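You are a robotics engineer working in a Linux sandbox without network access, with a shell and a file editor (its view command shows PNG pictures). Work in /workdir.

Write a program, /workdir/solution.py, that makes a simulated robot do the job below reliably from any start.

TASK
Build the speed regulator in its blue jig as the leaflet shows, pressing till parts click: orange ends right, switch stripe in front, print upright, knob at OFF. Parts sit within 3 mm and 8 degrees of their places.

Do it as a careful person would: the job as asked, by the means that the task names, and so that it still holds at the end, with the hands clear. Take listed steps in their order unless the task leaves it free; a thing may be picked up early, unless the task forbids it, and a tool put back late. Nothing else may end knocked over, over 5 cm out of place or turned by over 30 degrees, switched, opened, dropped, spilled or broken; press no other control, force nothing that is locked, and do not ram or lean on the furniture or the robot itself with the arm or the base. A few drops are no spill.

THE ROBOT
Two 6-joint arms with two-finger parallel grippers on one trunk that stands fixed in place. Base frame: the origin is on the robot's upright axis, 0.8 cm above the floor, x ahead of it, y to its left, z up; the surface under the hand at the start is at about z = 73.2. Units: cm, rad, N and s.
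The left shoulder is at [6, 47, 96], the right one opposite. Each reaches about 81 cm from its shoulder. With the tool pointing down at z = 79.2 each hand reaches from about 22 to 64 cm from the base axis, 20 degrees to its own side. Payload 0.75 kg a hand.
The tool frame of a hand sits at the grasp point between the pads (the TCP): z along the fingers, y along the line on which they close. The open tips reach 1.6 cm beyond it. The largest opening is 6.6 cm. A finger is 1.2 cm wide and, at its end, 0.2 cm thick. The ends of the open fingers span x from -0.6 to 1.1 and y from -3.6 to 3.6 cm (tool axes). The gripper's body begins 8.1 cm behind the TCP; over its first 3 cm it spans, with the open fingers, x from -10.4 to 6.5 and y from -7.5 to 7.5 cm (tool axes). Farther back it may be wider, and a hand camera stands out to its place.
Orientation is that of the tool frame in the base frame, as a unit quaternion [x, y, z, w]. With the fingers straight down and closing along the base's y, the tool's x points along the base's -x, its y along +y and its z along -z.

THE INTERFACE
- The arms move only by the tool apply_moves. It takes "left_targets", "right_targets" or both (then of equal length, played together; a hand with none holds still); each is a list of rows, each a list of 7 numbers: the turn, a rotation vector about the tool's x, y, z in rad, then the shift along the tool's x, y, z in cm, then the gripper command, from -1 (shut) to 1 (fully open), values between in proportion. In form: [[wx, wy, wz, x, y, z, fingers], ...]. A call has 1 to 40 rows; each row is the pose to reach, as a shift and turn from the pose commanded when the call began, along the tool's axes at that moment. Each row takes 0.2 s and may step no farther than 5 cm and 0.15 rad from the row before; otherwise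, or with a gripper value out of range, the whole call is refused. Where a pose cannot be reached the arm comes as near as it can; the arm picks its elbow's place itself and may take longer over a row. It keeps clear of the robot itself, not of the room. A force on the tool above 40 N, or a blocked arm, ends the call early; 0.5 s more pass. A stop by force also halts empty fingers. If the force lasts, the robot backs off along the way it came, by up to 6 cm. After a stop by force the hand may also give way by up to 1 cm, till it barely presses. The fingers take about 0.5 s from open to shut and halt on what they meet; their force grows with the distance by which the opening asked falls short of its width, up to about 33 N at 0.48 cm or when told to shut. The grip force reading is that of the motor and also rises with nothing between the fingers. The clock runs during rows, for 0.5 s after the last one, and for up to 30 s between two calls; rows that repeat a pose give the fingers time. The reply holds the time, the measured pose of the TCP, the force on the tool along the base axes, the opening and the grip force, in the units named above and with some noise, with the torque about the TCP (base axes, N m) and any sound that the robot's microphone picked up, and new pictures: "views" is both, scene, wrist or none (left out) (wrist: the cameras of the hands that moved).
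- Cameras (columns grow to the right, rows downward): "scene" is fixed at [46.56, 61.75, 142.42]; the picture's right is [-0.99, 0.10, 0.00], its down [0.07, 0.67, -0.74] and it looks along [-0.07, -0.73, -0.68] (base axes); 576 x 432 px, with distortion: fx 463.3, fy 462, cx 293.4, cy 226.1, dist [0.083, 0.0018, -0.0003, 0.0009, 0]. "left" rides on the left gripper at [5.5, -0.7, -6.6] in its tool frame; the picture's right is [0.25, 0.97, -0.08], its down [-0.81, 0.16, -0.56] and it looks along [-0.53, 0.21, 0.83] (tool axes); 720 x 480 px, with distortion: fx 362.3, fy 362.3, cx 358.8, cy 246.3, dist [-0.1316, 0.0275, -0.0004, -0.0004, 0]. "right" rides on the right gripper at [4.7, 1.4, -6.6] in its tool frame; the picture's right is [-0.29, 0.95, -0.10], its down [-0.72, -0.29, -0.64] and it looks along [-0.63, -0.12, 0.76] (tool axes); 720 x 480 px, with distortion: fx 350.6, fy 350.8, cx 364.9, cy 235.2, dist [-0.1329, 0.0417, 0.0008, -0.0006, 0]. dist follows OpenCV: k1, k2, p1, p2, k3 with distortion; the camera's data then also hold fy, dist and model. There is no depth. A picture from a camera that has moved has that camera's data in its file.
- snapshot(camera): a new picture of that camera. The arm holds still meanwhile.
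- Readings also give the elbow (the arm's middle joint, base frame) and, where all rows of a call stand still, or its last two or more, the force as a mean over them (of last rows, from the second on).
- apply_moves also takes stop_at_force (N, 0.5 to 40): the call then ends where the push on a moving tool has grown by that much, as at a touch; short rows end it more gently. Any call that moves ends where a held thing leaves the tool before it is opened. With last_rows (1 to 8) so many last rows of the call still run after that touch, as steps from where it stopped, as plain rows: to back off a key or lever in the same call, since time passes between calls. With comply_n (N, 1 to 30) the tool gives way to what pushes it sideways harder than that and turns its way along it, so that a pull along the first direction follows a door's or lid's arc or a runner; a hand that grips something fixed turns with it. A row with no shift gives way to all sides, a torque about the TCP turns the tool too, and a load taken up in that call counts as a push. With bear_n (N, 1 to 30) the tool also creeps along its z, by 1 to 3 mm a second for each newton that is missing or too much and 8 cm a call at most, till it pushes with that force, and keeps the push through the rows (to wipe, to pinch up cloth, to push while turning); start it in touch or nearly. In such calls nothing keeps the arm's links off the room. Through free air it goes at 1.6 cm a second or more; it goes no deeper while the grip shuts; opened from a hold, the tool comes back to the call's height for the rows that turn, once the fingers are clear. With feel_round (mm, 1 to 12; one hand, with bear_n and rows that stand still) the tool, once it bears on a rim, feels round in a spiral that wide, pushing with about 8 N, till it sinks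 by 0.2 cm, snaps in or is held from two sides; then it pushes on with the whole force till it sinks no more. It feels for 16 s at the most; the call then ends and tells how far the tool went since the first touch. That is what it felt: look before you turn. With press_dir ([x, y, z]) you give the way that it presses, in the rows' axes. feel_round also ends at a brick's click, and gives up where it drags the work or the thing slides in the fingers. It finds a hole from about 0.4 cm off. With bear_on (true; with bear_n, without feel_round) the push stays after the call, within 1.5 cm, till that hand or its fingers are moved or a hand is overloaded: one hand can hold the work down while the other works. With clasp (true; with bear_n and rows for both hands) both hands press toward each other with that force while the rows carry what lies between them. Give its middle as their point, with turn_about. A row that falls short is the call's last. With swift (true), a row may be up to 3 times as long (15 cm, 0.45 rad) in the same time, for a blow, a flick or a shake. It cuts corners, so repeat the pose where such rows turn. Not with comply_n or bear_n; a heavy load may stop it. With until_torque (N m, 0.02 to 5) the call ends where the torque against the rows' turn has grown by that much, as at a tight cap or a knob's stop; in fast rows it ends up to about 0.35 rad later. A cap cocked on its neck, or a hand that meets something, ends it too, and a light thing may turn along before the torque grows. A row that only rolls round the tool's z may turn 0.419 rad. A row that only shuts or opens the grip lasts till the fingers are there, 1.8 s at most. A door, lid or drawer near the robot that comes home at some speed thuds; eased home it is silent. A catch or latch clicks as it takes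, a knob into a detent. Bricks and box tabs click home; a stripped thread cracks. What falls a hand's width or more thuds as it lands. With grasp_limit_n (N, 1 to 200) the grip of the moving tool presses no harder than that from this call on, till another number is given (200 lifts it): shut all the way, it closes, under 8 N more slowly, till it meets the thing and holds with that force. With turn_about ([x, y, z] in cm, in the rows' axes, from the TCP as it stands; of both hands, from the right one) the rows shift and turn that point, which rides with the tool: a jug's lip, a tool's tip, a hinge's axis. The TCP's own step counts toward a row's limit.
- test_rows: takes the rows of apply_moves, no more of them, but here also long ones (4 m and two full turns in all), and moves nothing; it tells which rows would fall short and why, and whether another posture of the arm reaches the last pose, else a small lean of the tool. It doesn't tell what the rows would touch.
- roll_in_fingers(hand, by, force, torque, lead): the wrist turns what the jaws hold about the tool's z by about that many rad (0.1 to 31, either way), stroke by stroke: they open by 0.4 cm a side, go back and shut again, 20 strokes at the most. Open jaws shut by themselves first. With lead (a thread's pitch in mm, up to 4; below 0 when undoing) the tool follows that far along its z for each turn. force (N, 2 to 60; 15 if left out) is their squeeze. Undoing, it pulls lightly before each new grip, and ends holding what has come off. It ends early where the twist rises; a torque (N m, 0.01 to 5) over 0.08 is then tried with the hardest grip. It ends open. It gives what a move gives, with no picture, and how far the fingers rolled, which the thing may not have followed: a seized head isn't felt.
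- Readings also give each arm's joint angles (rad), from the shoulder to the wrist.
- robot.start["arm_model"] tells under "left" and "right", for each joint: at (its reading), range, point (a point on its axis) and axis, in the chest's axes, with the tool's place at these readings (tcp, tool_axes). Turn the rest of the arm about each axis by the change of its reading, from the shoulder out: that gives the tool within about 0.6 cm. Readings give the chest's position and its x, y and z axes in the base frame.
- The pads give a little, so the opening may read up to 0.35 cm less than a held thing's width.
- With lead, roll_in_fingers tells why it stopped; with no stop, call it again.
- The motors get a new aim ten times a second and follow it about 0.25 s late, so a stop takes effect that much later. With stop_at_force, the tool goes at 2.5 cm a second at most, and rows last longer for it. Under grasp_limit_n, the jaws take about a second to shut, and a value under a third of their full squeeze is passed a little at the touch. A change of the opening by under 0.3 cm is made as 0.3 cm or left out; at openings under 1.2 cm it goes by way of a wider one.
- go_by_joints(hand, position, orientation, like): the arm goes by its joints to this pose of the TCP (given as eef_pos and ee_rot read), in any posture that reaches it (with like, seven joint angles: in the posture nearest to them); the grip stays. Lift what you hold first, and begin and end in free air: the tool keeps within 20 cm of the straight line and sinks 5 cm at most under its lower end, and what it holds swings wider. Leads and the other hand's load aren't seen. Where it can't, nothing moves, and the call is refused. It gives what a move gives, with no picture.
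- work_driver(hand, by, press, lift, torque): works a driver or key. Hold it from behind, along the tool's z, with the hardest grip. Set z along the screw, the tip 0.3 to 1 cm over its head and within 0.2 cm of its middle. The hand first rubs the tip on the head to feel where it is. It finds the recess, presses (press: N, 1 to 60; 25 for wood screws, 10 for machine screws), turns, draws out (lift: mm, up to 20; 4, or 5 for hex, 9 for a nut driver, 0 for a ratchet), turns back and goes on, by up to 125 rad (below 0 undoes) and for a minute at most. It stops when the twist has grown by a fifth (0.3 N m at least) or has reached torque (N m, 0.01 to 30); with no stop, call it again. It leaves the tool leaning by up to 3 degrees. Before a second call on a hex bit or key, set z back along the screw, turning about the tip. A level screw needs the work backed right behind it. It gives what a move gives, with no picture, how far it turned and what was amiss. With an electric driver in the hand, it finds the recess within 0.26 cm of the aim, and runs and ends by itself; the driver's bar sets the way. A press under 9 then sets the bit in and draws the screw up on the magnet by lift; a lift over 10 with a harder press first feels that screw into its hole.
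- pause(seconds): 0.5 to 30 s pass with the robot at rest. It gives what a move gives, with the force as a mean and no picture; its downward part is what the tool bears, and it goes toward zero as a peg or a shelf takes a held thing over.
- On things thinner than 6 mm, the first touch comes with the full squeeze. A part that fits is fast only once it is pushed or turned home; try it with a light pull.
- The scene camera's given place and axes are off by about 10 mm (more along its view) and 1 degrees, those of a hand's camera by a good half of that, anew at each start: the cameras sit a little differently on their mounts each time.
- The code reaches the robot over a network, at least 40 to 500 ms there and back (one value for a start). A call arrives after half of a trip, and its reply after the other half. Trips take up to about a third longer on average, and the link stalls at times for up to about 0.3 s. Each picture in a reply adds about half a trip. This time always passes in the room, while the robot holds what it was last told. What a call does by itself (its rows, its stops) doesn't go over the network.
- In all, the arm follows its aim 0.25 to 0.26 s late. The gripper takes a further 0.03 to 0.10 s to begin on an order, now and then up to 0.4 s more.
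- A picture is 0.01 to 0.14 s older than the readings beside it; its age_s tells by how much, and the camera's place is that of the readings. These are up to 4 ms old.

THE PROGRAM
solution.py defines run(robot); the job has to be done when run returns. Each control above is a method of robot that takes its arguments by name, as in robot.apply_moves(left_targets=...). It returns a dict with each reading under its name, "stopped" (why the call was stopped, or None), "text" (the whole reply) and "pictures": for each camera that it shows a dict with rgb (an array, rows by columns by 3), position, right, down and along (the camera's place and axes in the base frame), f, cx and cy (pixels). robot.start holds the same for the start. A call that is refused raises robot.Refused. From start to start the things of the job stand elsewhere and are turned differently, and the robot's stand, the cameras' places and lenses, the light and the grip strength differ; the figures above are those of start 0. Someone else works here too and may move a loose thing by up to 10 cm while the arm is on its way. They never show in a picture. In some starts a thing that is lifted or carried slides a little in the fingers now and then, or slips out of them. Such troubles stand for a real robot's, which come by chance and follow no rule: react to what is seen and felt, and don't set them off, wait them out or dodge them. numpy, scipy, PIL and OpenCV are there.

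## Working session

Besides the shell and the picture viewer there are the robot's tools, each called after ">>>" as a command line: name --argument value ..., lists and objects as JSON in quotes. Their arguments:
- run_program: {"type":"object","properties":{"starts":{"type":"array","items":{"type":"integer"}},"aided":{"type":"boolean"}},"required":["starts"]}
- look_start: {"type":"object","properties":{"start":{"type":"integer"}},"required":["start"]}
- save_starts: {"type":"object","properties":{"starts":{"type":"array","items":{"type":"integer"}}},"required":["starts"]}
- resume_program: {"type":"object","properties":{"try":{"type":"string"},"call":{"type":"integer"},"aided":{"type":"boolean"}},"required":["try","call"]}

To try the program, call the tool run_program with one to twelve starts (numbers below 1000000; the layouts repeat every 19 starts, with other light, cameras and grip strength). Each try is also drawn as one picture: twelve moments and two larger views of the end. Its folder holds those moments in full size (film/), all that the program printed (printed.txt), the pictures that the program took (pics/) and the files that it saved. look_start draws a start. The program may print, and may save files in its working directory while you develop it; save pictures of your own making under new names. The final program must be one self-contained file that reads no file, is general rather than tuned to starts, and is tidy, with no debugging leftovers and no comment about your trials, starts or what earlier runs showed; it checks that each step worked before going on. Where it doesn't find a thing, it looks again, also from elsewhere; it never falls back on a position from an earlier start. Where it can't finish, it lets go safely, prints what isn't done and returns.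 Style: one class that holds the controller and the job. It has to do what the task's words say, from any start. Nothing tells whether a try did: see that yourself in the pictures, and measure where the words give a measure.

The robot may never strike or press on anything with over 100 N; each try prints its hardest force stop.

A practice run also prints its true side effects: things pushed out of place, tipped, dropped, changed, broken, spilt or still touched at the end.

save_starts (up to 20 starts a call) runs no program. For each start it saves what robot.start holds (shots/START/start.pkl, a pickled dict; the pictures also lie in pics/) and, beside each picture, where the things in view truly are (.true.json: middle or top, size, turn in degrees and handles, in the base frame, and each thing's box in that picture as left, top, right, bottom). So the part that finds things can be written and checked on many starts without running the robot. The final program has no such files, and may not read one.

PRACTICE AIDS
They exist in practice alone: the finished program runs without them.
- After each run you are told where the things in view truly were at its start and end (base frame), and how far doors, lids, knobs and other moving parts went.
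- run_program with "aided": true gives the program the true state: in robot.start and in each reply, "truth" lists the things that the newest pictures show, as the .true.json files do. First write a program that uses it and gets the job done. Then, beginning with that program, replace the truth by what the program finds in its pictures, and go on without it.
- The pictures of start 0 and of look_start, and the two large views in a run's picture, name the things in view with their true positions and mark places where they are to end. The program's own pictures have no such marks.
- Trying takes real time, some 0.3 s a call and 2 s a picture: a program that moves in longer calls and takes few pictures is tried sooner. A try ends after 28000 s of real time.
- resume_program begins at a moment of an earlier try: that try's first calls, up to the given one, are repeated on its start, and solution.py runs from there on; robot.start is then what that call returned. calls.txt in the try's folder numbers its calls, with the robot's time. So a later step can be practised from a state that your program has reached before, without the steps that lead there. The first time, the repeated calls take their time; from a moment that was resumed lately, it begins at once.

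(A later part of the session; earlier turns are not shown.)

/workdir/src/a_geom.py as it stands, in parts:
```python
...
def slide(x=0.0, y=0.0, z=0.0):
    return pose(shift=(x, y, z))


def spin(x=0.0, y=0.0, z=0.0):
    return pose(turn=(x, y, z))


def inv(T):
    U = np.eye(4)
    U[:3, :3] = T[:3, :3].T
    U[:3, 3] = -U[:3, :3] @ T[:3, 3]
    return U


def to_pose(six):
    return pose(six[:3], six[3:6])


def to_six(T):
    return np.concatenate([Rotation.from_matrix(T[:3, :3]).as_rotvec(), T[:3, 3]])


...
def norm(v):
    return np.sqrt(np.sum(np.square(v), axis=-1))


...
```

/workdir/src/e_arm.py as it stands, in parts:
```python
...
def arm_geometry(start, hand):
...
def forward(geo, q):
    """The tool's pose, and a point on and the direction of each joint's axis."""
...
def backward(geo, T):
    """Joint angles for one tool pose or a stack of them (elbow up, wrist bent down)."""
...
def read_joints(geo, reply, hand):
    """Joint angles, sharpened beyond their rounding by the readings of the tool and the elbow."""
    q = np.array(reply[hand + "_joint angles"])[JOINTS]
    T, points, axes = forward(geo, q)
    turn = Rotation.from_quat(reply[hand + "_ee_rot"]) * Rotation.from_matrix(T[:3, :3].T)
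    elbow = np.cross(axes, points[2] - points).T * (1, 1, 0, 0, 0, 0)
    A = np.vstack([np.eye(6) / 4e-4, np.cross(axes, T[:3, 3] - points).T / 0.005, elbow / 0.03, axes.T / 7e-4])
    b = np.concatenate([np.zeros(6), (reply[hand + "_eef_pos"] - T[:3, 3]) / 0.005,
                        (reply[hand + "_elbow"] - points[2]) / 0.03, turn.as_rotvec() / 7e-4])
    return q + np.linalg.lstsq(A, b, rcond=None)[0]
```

```bash
cd /workdir; python3 - <<'EOF'
s=open('src/e_arm.py').read()
s=s.replace("np.eye(6) / 4e-4","np.eye(6) / 1e-3").replace("elbow / 0.03","elbow / 0.012").replace("points[2]) / 0.03","points[2]) / 0.012")
open('src/e_arm.py','w').write(s)
EOF
cat > dev/ctl.py <<'EOF'
import pickle
np.set_printoptions(precision=2,suppress=True,linewidth=170)
class C:
    def __init__(s,robot,h):
        s.r=robot; s.h=h; s.geo=arm_geometry(robot.start,h); s.q=read_joints(s.geo,robot.start,h); s.c=s.q.copy()
        s.band=np.array([[-3,-36,-6,-3,-7,-3],[3,8,9,2,1,3]])*1e-3; s.log=[]
    def rows(s,Q,tag=''):
        T0=inv(forward(s.geo,s.c)[0]); rows=[[*map(float,to_six(T0@forward(s.geo,q)[0])),0.] for q in Q]
        rep=s.r.apply_moves(**{s.h+'_targets':rows}); q=read_joints(s.geo,rep,s.h); s.c=np.array(Q[-1]); d=q-s.q; s.q=q
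        s.log.append((tag,s.c,q,rep[s.h+'_force']))
        return d
    def step(s,goal,n=1,mask=np.ones(6),hold=0,tag='',learn=.3):
        dq=goal-s.q; go=(np.abs(dq)>.001)&(np.array(mask)>0); j=np.arange(6); side=(dq>0).astype(int)
        lead=np.where(go,s.band[side,j],s.c-s.q); dq=dq*go
        end=s.q+dq+lead
        # a joint that is already asked this far and sticks gets a little more
        stuck=go&((end-s.c)*np.sign(dq)<.0015); end=np.where(stuck,s.c+np.sign(dq)*.0015,end)
        d=s.rows([end-dq*(1-min(k,n)/n) for k in range(1,n+1+hold)],tag)
        m=go&(d*np.sign(dq)>.002); s.band[side[m],j[m]]+=learn*((s.c-s.q)[m]-s.band[side[m],j[m]])
    def T(s): return forward(s.geo,s.q)[0]@slide(z=2.5)
def run(robot):
    h='right'; c=C(robot,h); rng=np.random.default_rng(0)
    G=slide(52,-8,83)@spin(x=.4)@spin(z=-np.pi/2)@spin(y=np.pi); tip=slide(z=-2.5)
    q0=backward(c.geo,G@tip); a=c.c; c.rows([a+(q0-a)*k/25 for k in range(1,26)])
    def err(G): return c.T()[:3,3]-G[:3,3]
    for n,hold in((3,0),(3,2),(8,0)):
        E=[]
        for i in range(8):
            c.step(backward(c.geo,slide(z=1.5)@G@tip),2,learn=0); c.step(q0,n,hold=hold,learn=0); E.append(err(G))
        print('repeat',n,hold,np.mean(E,0)*10,np.std(E,0)*10)
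    for mode in ('all','wrist','wristhold'):
      for i in range(8):
        H=slide(*rng.uniform(-1,1,3))@G; goal=backward(c.geo,H@tip); o=[]
        c.step(backward(c.geo,slide(z=1)@H@tip),3)
        for k in range(8):
            if k<2 or mode=='all': c.step(goal,2 if k==0 else 1)
            else:
                T,P,A=forward(c.geo,c.q); T=c.T(); J=np.vstack([np.cross(A,T[:3,3]-P).T[:2],A[:,2]])[:,3:]
                e=np.append(-err(H)[:2],to_six(H@inv(T))[2]); c.step(c.q+np.append([0,0,0],np.linalg.solve(J,e)),hold=2*(mode=='wristhold'))
            o.append(norm(err(H)[:2])*10)
        z=err(H)[2]*10; d=[]
        H=slide(*-err(H)[:2])@c.T()
        for k in range(3):
            H=slide(z=-.25)@H; c.step(backward(c.geo,H@tip)); d.append('%.1f/%.1f'%(norm(err(H)[:2])*10,err(H)[2]*10))
        print(mode,np.round(o,1),'z %.1f'%z,*d)
    print(c.band*1e3)
    pickle.dump(c.log,open('log.pkl','wb'))
EOF
cat src/a_geom.py src/e_arm.py dev/ctl.py > solution.py
```

```text
(no output)
```

>>> run_program --starts '[8]' --aided true

```text
start 8: the program ran to its end; ended at 328 s after 337 calls; force stops 0; side effects: none; picture: runs/010_start8/film.png
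truly, at the start (base frame, cm): regulator backplate middle [65.4, 14.5, 76.6], turned -105.0 degrees; circuit board middle [47.7, 19.3, 75.4], turned -121.0 degrees; yellow capacitor middle [37.4, -3.9, 75.3], turned -141.0 degrees; red capacitor middle [52.9, -31.2, 75.4], turned -96.0 degrees; blue capacitor middle [51.2, -38.1, 75.5], turned 96.0 degrees; rotary switch middle [38.1, -21.7, 76.5], turned -86.0 degrees; regulator cover middle [54.7, -23.6, 75.7], turned -105.0 degrees; regulator knob middle [41.9, -12.5, 75.4], turned -92.0 degrees
truly, at the end (base frame, cm): regulator backplate middle [65.4, 14.5, 76.6], turned -105.0 degrees; circuit board middle [47.7, 19.3, 75.4], turned -121.0 degrees; yellow capacitor middle [37.4, -3.9, 75.3], turned -141.0 degrees; red capacitor middle [52.9, -31.2, 75.4], turned -96.0 degrees; blue capacitor middle [51.2, -38.1, 75.5], turned 96.0 degrees; rotary switch middle [38.1, -21.7, 76.5], turned -86.0 degrees; regulator cover middle [54.7, -23.6, 75.7], turned -105.0 degrees; regulator knob middle [41.9, -12.5, 75.4], turned -92.0 degrees; regulator leaflet middle [80.6, -21.4, 87.8], turned -85.0 degrees
repeat 3 0 [ 0.31  0.22 -1.18] [0.46 0.35 0.51]
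repeat 3 2 [ 0.66  0.63 -1.7 ] [0.46 0.32 0.41]
repeat 8 0 [ 0.76  0.6  -2.89] [1.22 0.33 1.62]
all [1.1 0.7 2.7 2.2 0.7 1.2 1.3 1.2] z 0.1 1.2/2.0 1.2/-3.3 1.3/-3.3
all [1.1 0.9 0.7 0.7 0.4 1.2 0.7 2.1] z -1.8 0.4/-1.4 1.2/-0.2 0.6/0.1
all [1.2 0.5 1.1 0.9 0.4 0.9 0.8 0.8] z -0.6 0.9/3.8 1.4/-1.0 1.1/1.1
all [4.4 0.8 1.  0.9 1.1 0.8 1.9 1.9] z -1.6 0.7/0.9 0.3/0.3 0.5/-1.2
all [0.4 1.4 0.4 1.1 0.6 0.5 0.7 0.9] z -0.1 0.3/0.9 0.2/2.0 0.1/2.5
all [0.8 0.2 0.8 0.4 1.3 1.  0.3 0.9] z 1.1 0.3/2.4 0.6/1.9 0.7/1.5
all [1.3 0.2 1.1 0.2 1.3 0.9 1.  0.8] z 0.9 0.6/1.0 0.9/0.3 0.9/1.5
all [1.8 1.1 1.4 1.7 1.1 1.4 2.1 0.5] z -2.5 1.8/1.9 1.0/0.0 1.8/-1.5
wrist [0.8 1.1 0.9 1.4 1.4 1.5 0.9 2. ] z 0.8 1.5/1.3 0.9/1.2 0.7/0.5
wrist [0.6 1.  1.1 1.1 1.2 1.3 1.3 0.7] z -3.7 0.3/2.0 0.5/-1.2 1.1/-1.3
wrist [0.8 0.6 0.8 1.1 1.1 0.8 0.5 0.1] z 1.3 0.6/-0.6 1.9/-1.1 0.8/1.7
wrist [0.5 0.4 0.5 0.5 0.5 0.4 0.7 0.8] z -3.6 1.2/0.9 0.6/1.6 0.6/-0.1
wrist [0.9 0.8 2.4 0.2 0.3 1.5 0.6 0.9] z -1.6 0.9/-0.6 0.8/1.3 0.5/0.7
wrist [1.3 0.4 0.3 0.3 0.8 0.4 1.3 1.3] z -0.2 0.3/0.8 1.2/1.6 2.0/-0.9
wrist [0.8 0.9 2.3 0.9 0.8 0.3 0.8 0.8] z -2.3 0.8/0.7 0.8/1.4 0.5/0.5
wrist [5.2 1.3 0.8 0.9 0.3 0.1 0.1 0.1] z -2.8 1.0/0.3 0.8/-0.0 1.3/-1.9
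wristhold [0.1 0.3 0.4 1.  0.9 1.2 1.6 1.5] z -3.1 3.5/2.5 1.6/2.2 0.7/1.4
wristhold [1.4 0.1 0.4 0.4 0.4 0.4 0.4 0.4] z -0.4 0.4/-0.8 0.3/0.2 0.7/0.7
wristhold [1.3 0.1 0.1 0.1 0.1 0.1 0.1 0.1] z -2.0 0.1/1.5 0.7/1.1 1.6/-1.6
wristhold [0.9 0.3 0.7 0.8 0.8 0.3 0.2 0.2] z -2.0 0.1/1.6 0.5/2.0 0.2/0.4
wristhold [2.  0.8 0.8 0.8 0.2 0.2 0.2 1.3] z 0.3 0.9/1.2 0.6/1.9 1.5/1.1
wristhold [0.7 1.1 1.3 0.3 0.3 0.3 0.3 2.3] z -0.1 0.3/0.6 0.2/1.4 0.6/-0.1
wristhold [0.6 1.5 1.2 0.2 0.1 0.1 0.1 0.1] z 0.2 0.3/1.6 0.3/0.7 0.6/1.7
wristhold [1.2 1.  1.1 1.1 1.1 0.7 1.3 1.4] z -4.7 0.2/1.6 0.6/0.7 1.3/1.3
[[ -3.56 -48.11  11.6    3.1  -12.43  -1.18]
 [  1.16  -4.38  23.36   3.22 -10.49  -3.72]]
```

```bash
cd /workdir/dev; cat > t.py <<'EOF'
from eng import *
L=pickle.load(open('../runs/010_start8/log.pkl','rb'))
c=np.array([e[1] for e in L]); q=np.array([e[2] for e in L]); e=(c-q)*1e3; d=np.diff(q,axis=0,prepend=q[:1])*1e3
im=np.full((6*130,1050,3),255,'uint8')
for j in range(6):
    sc=1.1 if j==1 else 2.2 if j==2 else 4
    for v in(-10,0,10): cv2.line(im,(0,int(130*j+65-v*sc)),(1050,int(130*j+65-v*sc)),(210,210,210))
    for i in range(len(e)): cv2.circle(im,(3*i+10,int(130*j+65-e[i,j]*sc)),2,(0,0,255) if d[i,j]>.7 else (255,0,0) if d[i,j]<-.7 else (150,150,150),-1)
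cv2.imwrite('/tmp/m.png',im)
dc=np.diff(c,axis=0,prepend=c[:1])*1e3
for i in list(range(148,154))+list(range(244,250)): print(dc[i].round(1),d[i].round(1),L[i][3])
EOF
python3 t.py | tr -s ' '
```

```text
[ 0. 0. 0. 3.3 12. -1.5] [-0.6 0.2 -1. 3.8 8.1 -4.9] [4.8, 2.0, -2.0]
[ 0. 0. 0. 1.8 -5.3 0. ] [ 0.2 -0.3 -0. -0.2 2.5 0.5] [-1.0, 0.4, -2.5]
[ 0. 0. 0. 1.5 -1.5 0. ] [0. 0. 0. 0. 0. 0.] [-0.9, 0.5, -1.5]
[ 0. 0. 0. 1.5 -1.5 0. ] [-0.3 -0.2 0.4 1.6 0.6 2.4] [2.9, 2.2, -1.1]
[ 0. 0. 0. 1.5 -1.5 -1.5] [-0.6 -1.5 0.1 6.6 -8.9 -6.3] [7.1, 4.0, 0.2]
[ 0. 0. 0. -4.8 10.8 1.5] [ 0.5 -0.1 -0.2 -2.3 11.8 2.1] [1.4, 0.8, -1.7]
[ 0. 0. 0. 0. -1.5 0. ] [ 0.1 1. 1.1 0. -1.8 -0.4] [-1.2, -0.5, 0.7]
[ 0. 0. 0. 0. -1.5 -1.5] [ 1.1 0.2 7.2 0.4 -15.4 -1.7] [2.6, 1.6, 0.2]
[ 0. 0. 0. -10. 4.4 -1.5] [ 0.2 0. -0.2 -0.8 0.1 -5.1] [1.0, 1.0, 1.1]
[ 0. 0. 0. -1.5 1.5 10.8] [-0.1 -0. -0.1 -8.5 4.1 2.7] [1.1, -0.5, 0.8]
[0. 0. 0. 4.1 0. 1.5] [ 0.1 0.3 -0.6 0.1 6.5 3.3] [-3.6, -1.8, -0.4]
[ 0. 0. 0. 1.5 -6.2 -7.2] [-0. -0.3 0.7 1.6 -0.8 -0.6] [-2.8, -1.9, 0.3]
```

View /tmp/m.png

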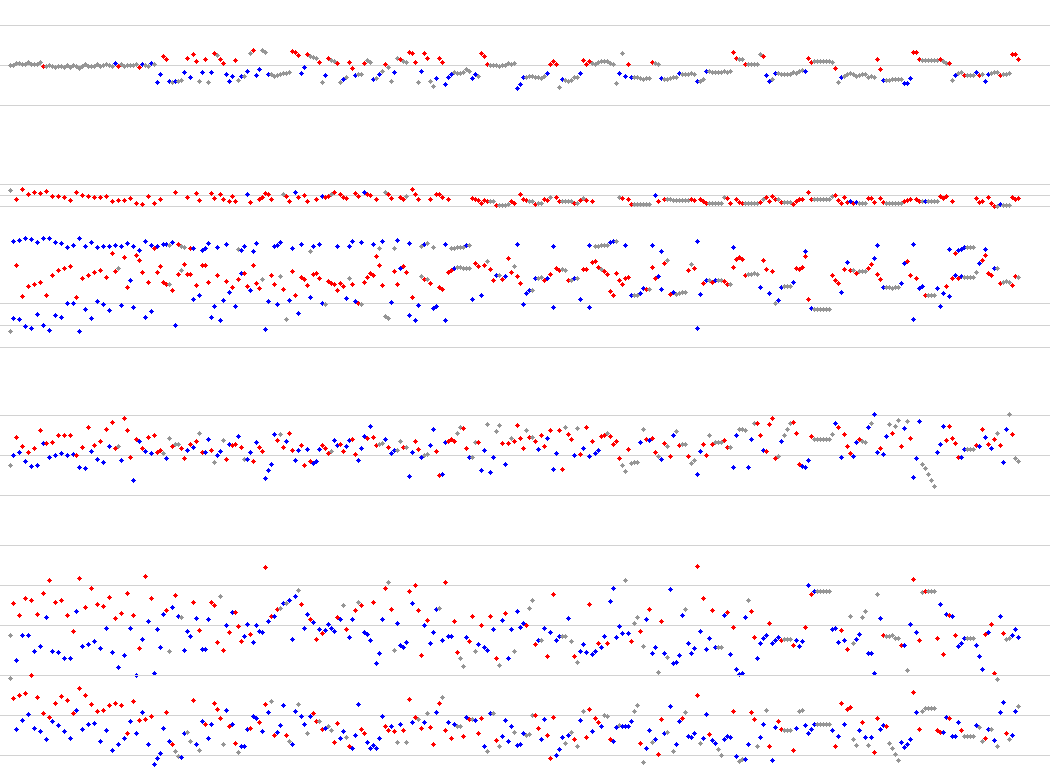

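```bash
cd /workdir; python3 - <<'EOF'
s=open('dev/ctl.py').read(); s=s[:s.index('def run')]
open('dev/ctl0.py','w').write(s)
EOF
cat src/a_geom.py src/e_arm.py dev/ctl0.py > solution.py; cat >> solution.py <<'EOF'
def run(robot):
    h='right'; c=C(robot,h); out=[]
    G=slide(56,-47,86)@spin(y=-.3)@spin(y=np.pi)
    q0=backward(c.geo,G); a=c.c; c.rows([a+(q0-a)*k/25 for k in range(1,26)])
    def go(tag,six,n):
        for k in range(n):
            T=forward(c.geo,c.c)[0]@to_pose(np.array(six,float)); c.c=backward(c.geo,T)
            rep=robot.apply_moves(right_targets=[[*map(float,six),0.]]*4)
            out.append((tag,c.c,read_joints(c.geo,rep,h),rep.get('right_mean force',rep['right_force'])))
    go('zero',[0]*6,6)
    go('x',[0,0,0,-.02,0,0],40); go('x',[0,0,0,.02,0,0],50)
    go('ry',[0,.001,0,0,0,0],40); go('ry',[0,-.001,0,0,0,0],50)
    go('j5',[0,.001,0,.02,0,0],40); go('j5',[0,-.001,0,-.02,0,0],50)
    go('rz',[0,0,.001,0,0,0],40)
    pickle.dump(out,open('log.pkl','wb'))
EOF
```

```text
(no output)
```

>>> run_program --starts '[8]' --aided true

```text
start 8: the program ran to its end; ended at 439 s after 317 calls; force stops 0; side effects: none; picture: runs/011_start8/film.png
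truly, at the start (base frame, cm): regulator backplate middle [65.4, 14.5, 76.6], turned -105.0 degrees; circuit board middle [47.7, 19.3, 75.4], turned -121.0 degrees; yellow capacitor middle [37.4, -3.9, 75.3], turned -141.0 degrees; red capacitor middle [52.9, -31.2, 75.4], turned -96.0 degrees; blue capacitor middle [51.2, -38.1, 75.5], turned 96.0 degrees; rotary switch middle [38.1, -21.7, 76.5], turned -86.0 degrees; regulator cover middle [54.7, -23.6, 75.7], turned -105.0 degrees; regulator knob middle [41.9, -12.5, 75.4], turned -92.0 degrees
truly, at the end (base frame, cm): regulator backplate middle [65.4, 14.5, 76.6], turned -105.0 degrees; circuit board middle [47.7, 19.3, 75.4], turned -121.0 degrees; yellow capacitor middle [37.4, -3.9, 75.3], turned -141.0 degrees; red capacitor middle [52.9, -31.2, 75.4], turned -96.0 degrees; blue capacitor middle [51.2, -38.1, 75.5], turned 96.0 degrees; rotary switch middle [38.1, -21.7, 76.5], turned -86.0 degrees; regulator cover middle [54.7, -23.6, 75.7], turned -105.0 degrees; regulator knob middle [41.9, -12.5, 75.4], turned -92.0 degrees; regulator leaflet middle [80.6, -21.4, 87.8], turned -85.0 degrees
```

```bash
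cd /workdir/dev; cat > pl.py <<'EOF'
from eng import *
L=pickle.load(open(f'../runs/{sys.argv[1]}/log.pkl','rb'))
c=np.array([e[1] for e in L]); q=np.array([e[2] for e in L]); F=np.array([e[3] for e in L])
im=np.full((5*170,1320,3),255,'uint8'); X=np.arange(len(c))*1300/len(c)+10
def pl(y,r,col,lo,hi): cv2.polylines(im,[np.stack([X,170*r+165-(y-lo)/(hi-lo)*160],1).astype('int32')],False,col)
for r,j in enumerate((1,2,4,5)):
    lo,hi=min(c[:,j].min(),q[:,j].min()),max(c[:,j].max(),q[:,j].max()); pl(c[:,j],r,(0,0,255),lo,hi); pl(q[:,j],r,(0,0,0),lo,hi); cv2.putText(im,'j%d %.0f'%(j+1,(hi-lo)*1e3),(0,170*r+90),0,.5,(255,0,0))
pl(F[:,0],4,(0,0,255),-8,8); pl(F[:,2],4,(255,0,0),-8,8)
cv2.imwrite('/tmp/m.png',im)
EOF
python3 pl.py 011_start8
```

```text
(no output)
```

View /tmp/m.png

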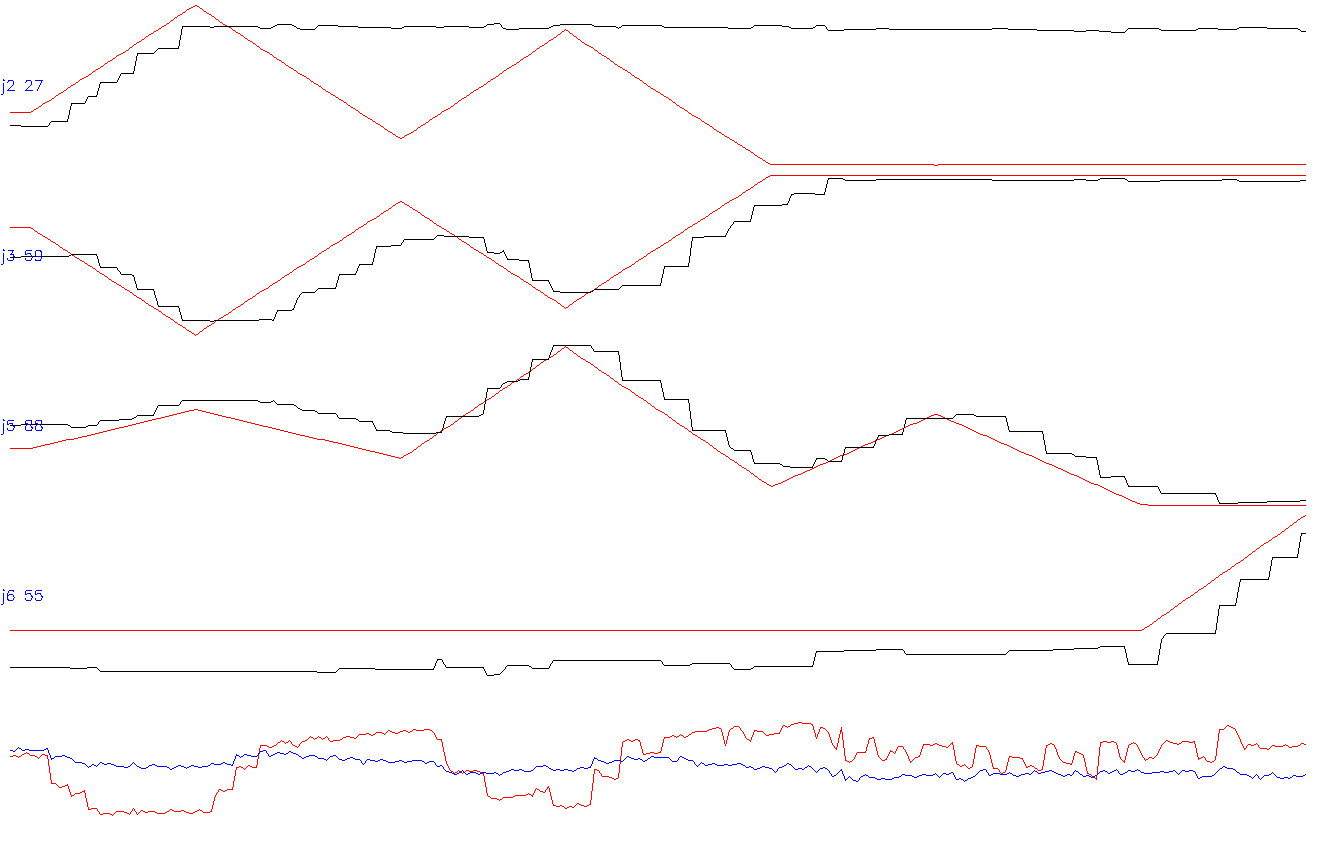

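```bash
cd /workdir && ls -la . src dev runs | head -120
```

```text
.:
total 44
drwxr-xr-x  8 agent agent 4096 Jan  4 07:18 .
drwxr-xr-x 22 root  root  4096 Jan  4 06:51 ..
drwxr-xr-x  2 agent agent 4096 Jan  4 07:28 dev
drwxr-xr-x  2 agent agent 4096 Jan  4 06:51 pics
drwxr-xr-x 20 agent agent 4096 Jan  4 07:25 runs
drwxr-xr-x 41 agent agent 4096 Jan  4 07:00 shots
-rw-r--r--  1 agent agent 7589 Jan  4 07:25 solution.py
drwxr-xr-x  2 agent agent 4096 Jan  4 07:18 src
drwxr-xr-x  3 agent agent 4096 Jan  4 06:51 start0

dev:
total 360
drwxr-xr-x 2 agent agent   4096 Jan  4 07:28 .
drwxr-xr-x 8 agent agent   4096 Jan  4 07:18 ..
-rw-r--r-- 1 agent agent   2508 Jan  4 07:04 base.py
-rw-r--r-- 1 agent agent   2732 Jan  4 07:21 ctl.py
-rw-r--r-- 1 agent agent   1275 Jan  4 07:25 ctl0.py
-rw-r--r-- 1 agent agent   2842 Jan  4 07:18 eng.py
-rw-r--r-- 1 agent agent   2272 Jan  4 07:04 expl.py
-rw-r--r-- 1 agent agent  17053 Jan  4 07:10 fing.pkl
-rw-r--r-- 1 agent agent   1971 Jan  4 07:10 fing.py
-rw-r--r-- 1 agent agent    256 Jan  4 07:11 he_005_start1.npy
-rw-r--r-- 1 agent agent    256 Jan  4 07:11 he_005_start12.npy
-rw-r--r-- 1 agent agent    256 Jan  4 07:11 he_005_start16.npy
-rw-r--r-- 1 agent agent    256 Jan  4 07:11 he_005_start2.npy
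-rw-r--r-- 1 agent agent    256 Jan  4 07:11 he_005_start9.npy
-rw-r--r-- 1 agent agent    844 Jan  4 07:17 jc.py
-rw-r--r-- 1 agent agent   1330 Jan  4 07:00 jigs.json
-rw-r--r-- 1 agent agent   1414 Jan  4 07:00 jigs.py
-rw-r--r-- 1 agent agent 183979 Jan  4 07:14 kin.pkl
-rw-r--r-- 1 agent agent   1045 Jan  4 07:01 kin.py
-rw-r--r-- 1 agent agent   2934 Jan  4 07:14 kinfit.py
-rw-r--r-- 1 agent agent    570 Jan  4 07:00 lay.py
-rw-r--r-- 1 agent agent   7869 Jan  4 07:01 laytab.py
-rw-r--r-- 1 agent agent   1274 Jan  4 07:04 lg.py
-rw-r--r-- 1 agent agent    310 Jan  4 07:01 mklay.py
-rw-r--r-- 1 agent agent   6038 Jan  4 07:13 mod.py
-rw-r--r-- 1 agent agent    505 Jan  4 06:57 mont.py
-rw-r--r-- 1 agent agent   2560 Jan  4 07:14 par.json
-rw-r--r-- 1 agent agent    681 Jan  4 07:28 pl.py
-rw-r--r-- 1 agent agent   3002 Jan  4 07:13 pose_backplate.pkl
-rw-r--r-- 1 agent agent   1722 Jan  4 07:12 pose_blue.pkl
-rw-r--r-- 1 agent agent   1562 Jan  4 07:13 pose_board.pkl
-rw-r--r-- 1 agent agent   1722 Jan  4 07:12 pose_cover.pkl
-rw-r--r-- 1 agent agent   3322 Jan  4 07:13 pose_jig.pkl
-rw-r--r-- 1 agent agent   4282 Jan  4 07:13 pose_knob.pkl
-rw-r--r-- 1 agent agent   2042 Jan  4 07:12 pose_red.pkl
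-rw-r--r-- 1 agent agent   5082 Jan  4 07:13 pose_switch.pkl
-rw-r--r-- 1 agent agent   1882 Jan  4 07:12 pose_yellow.pkl
-rw-r--r-- 1 agent agent    703 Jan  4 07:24 t.py

runs:
total 80
drwxr-xr-x 20 agent agent 4096 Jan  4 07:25 .
drwxr-xr-x  8 agent agent 4096 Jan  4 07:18 ..
drwxr-xr-x  4 agent agent 4096 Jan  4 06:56 002_start0
drwxr-xr-x  4 agent agent 4096 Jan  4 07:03 004_start1
drwxr-xr-x  4 agent agent 4096 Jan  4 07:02 004_start16
drwxr-xr-x  4 agent agent 4096 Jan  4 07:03 004_start2
drwxr-xr-x  4 agent agent 4096 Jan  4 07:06 005_start1
drwxr-xr-x  4 agent agent 4096 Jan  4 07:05 005_start12
drwxr-xr-x  4 agent agent 4096 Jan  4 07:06 005_start16
drwxr-xr-x  4 agent agent 4096 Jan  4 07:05 005_start2
drwxr-xr-x  4 agent agent 4096 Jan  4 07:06 005_start9
drwxr-xr-x  4 agent agent 4096 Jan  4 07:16 006_start1
drwxr-xr-x  4 agent agent 4096 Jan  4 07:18 007_start1
drwxr-xr-x  4 agent agent 4096 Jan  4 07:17 007_start8
drwxr-xr-x  4 agent agent 4096 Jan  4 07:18 008_start1
drwxr-xr-x  4 agent agent 4096 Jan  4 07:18 008_start8
drwxr-xr-x  4 agent agent 4096 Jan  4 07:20 009_start1
drwxr-xr-x  4 agent agent 4096 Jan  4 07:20 009_start8
drwxr-xr-x  4 agent agent 4096 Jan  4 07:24 010_start8
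drwxr-xr-x  4 agent agent 4096 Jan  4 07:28 011_start8

src:
total 32
drwxr-xr-x 2 agent agent  4096 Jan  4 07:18 .
drwxr-xr-x 8 agent agent  4096 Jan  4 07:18 ..
-rw-r--r-- 1 agent agent  1595 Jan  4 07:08 a_geom.py
-rw-r--r-- 1 agent agent  3176 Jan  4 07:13 b_solid.py
-rw-r--r-- 1 agent agent 11585 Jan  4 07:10 d_vision.py
-rw-r--r-- 1 agent agent  3931 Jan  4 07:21 e_arm.py
```

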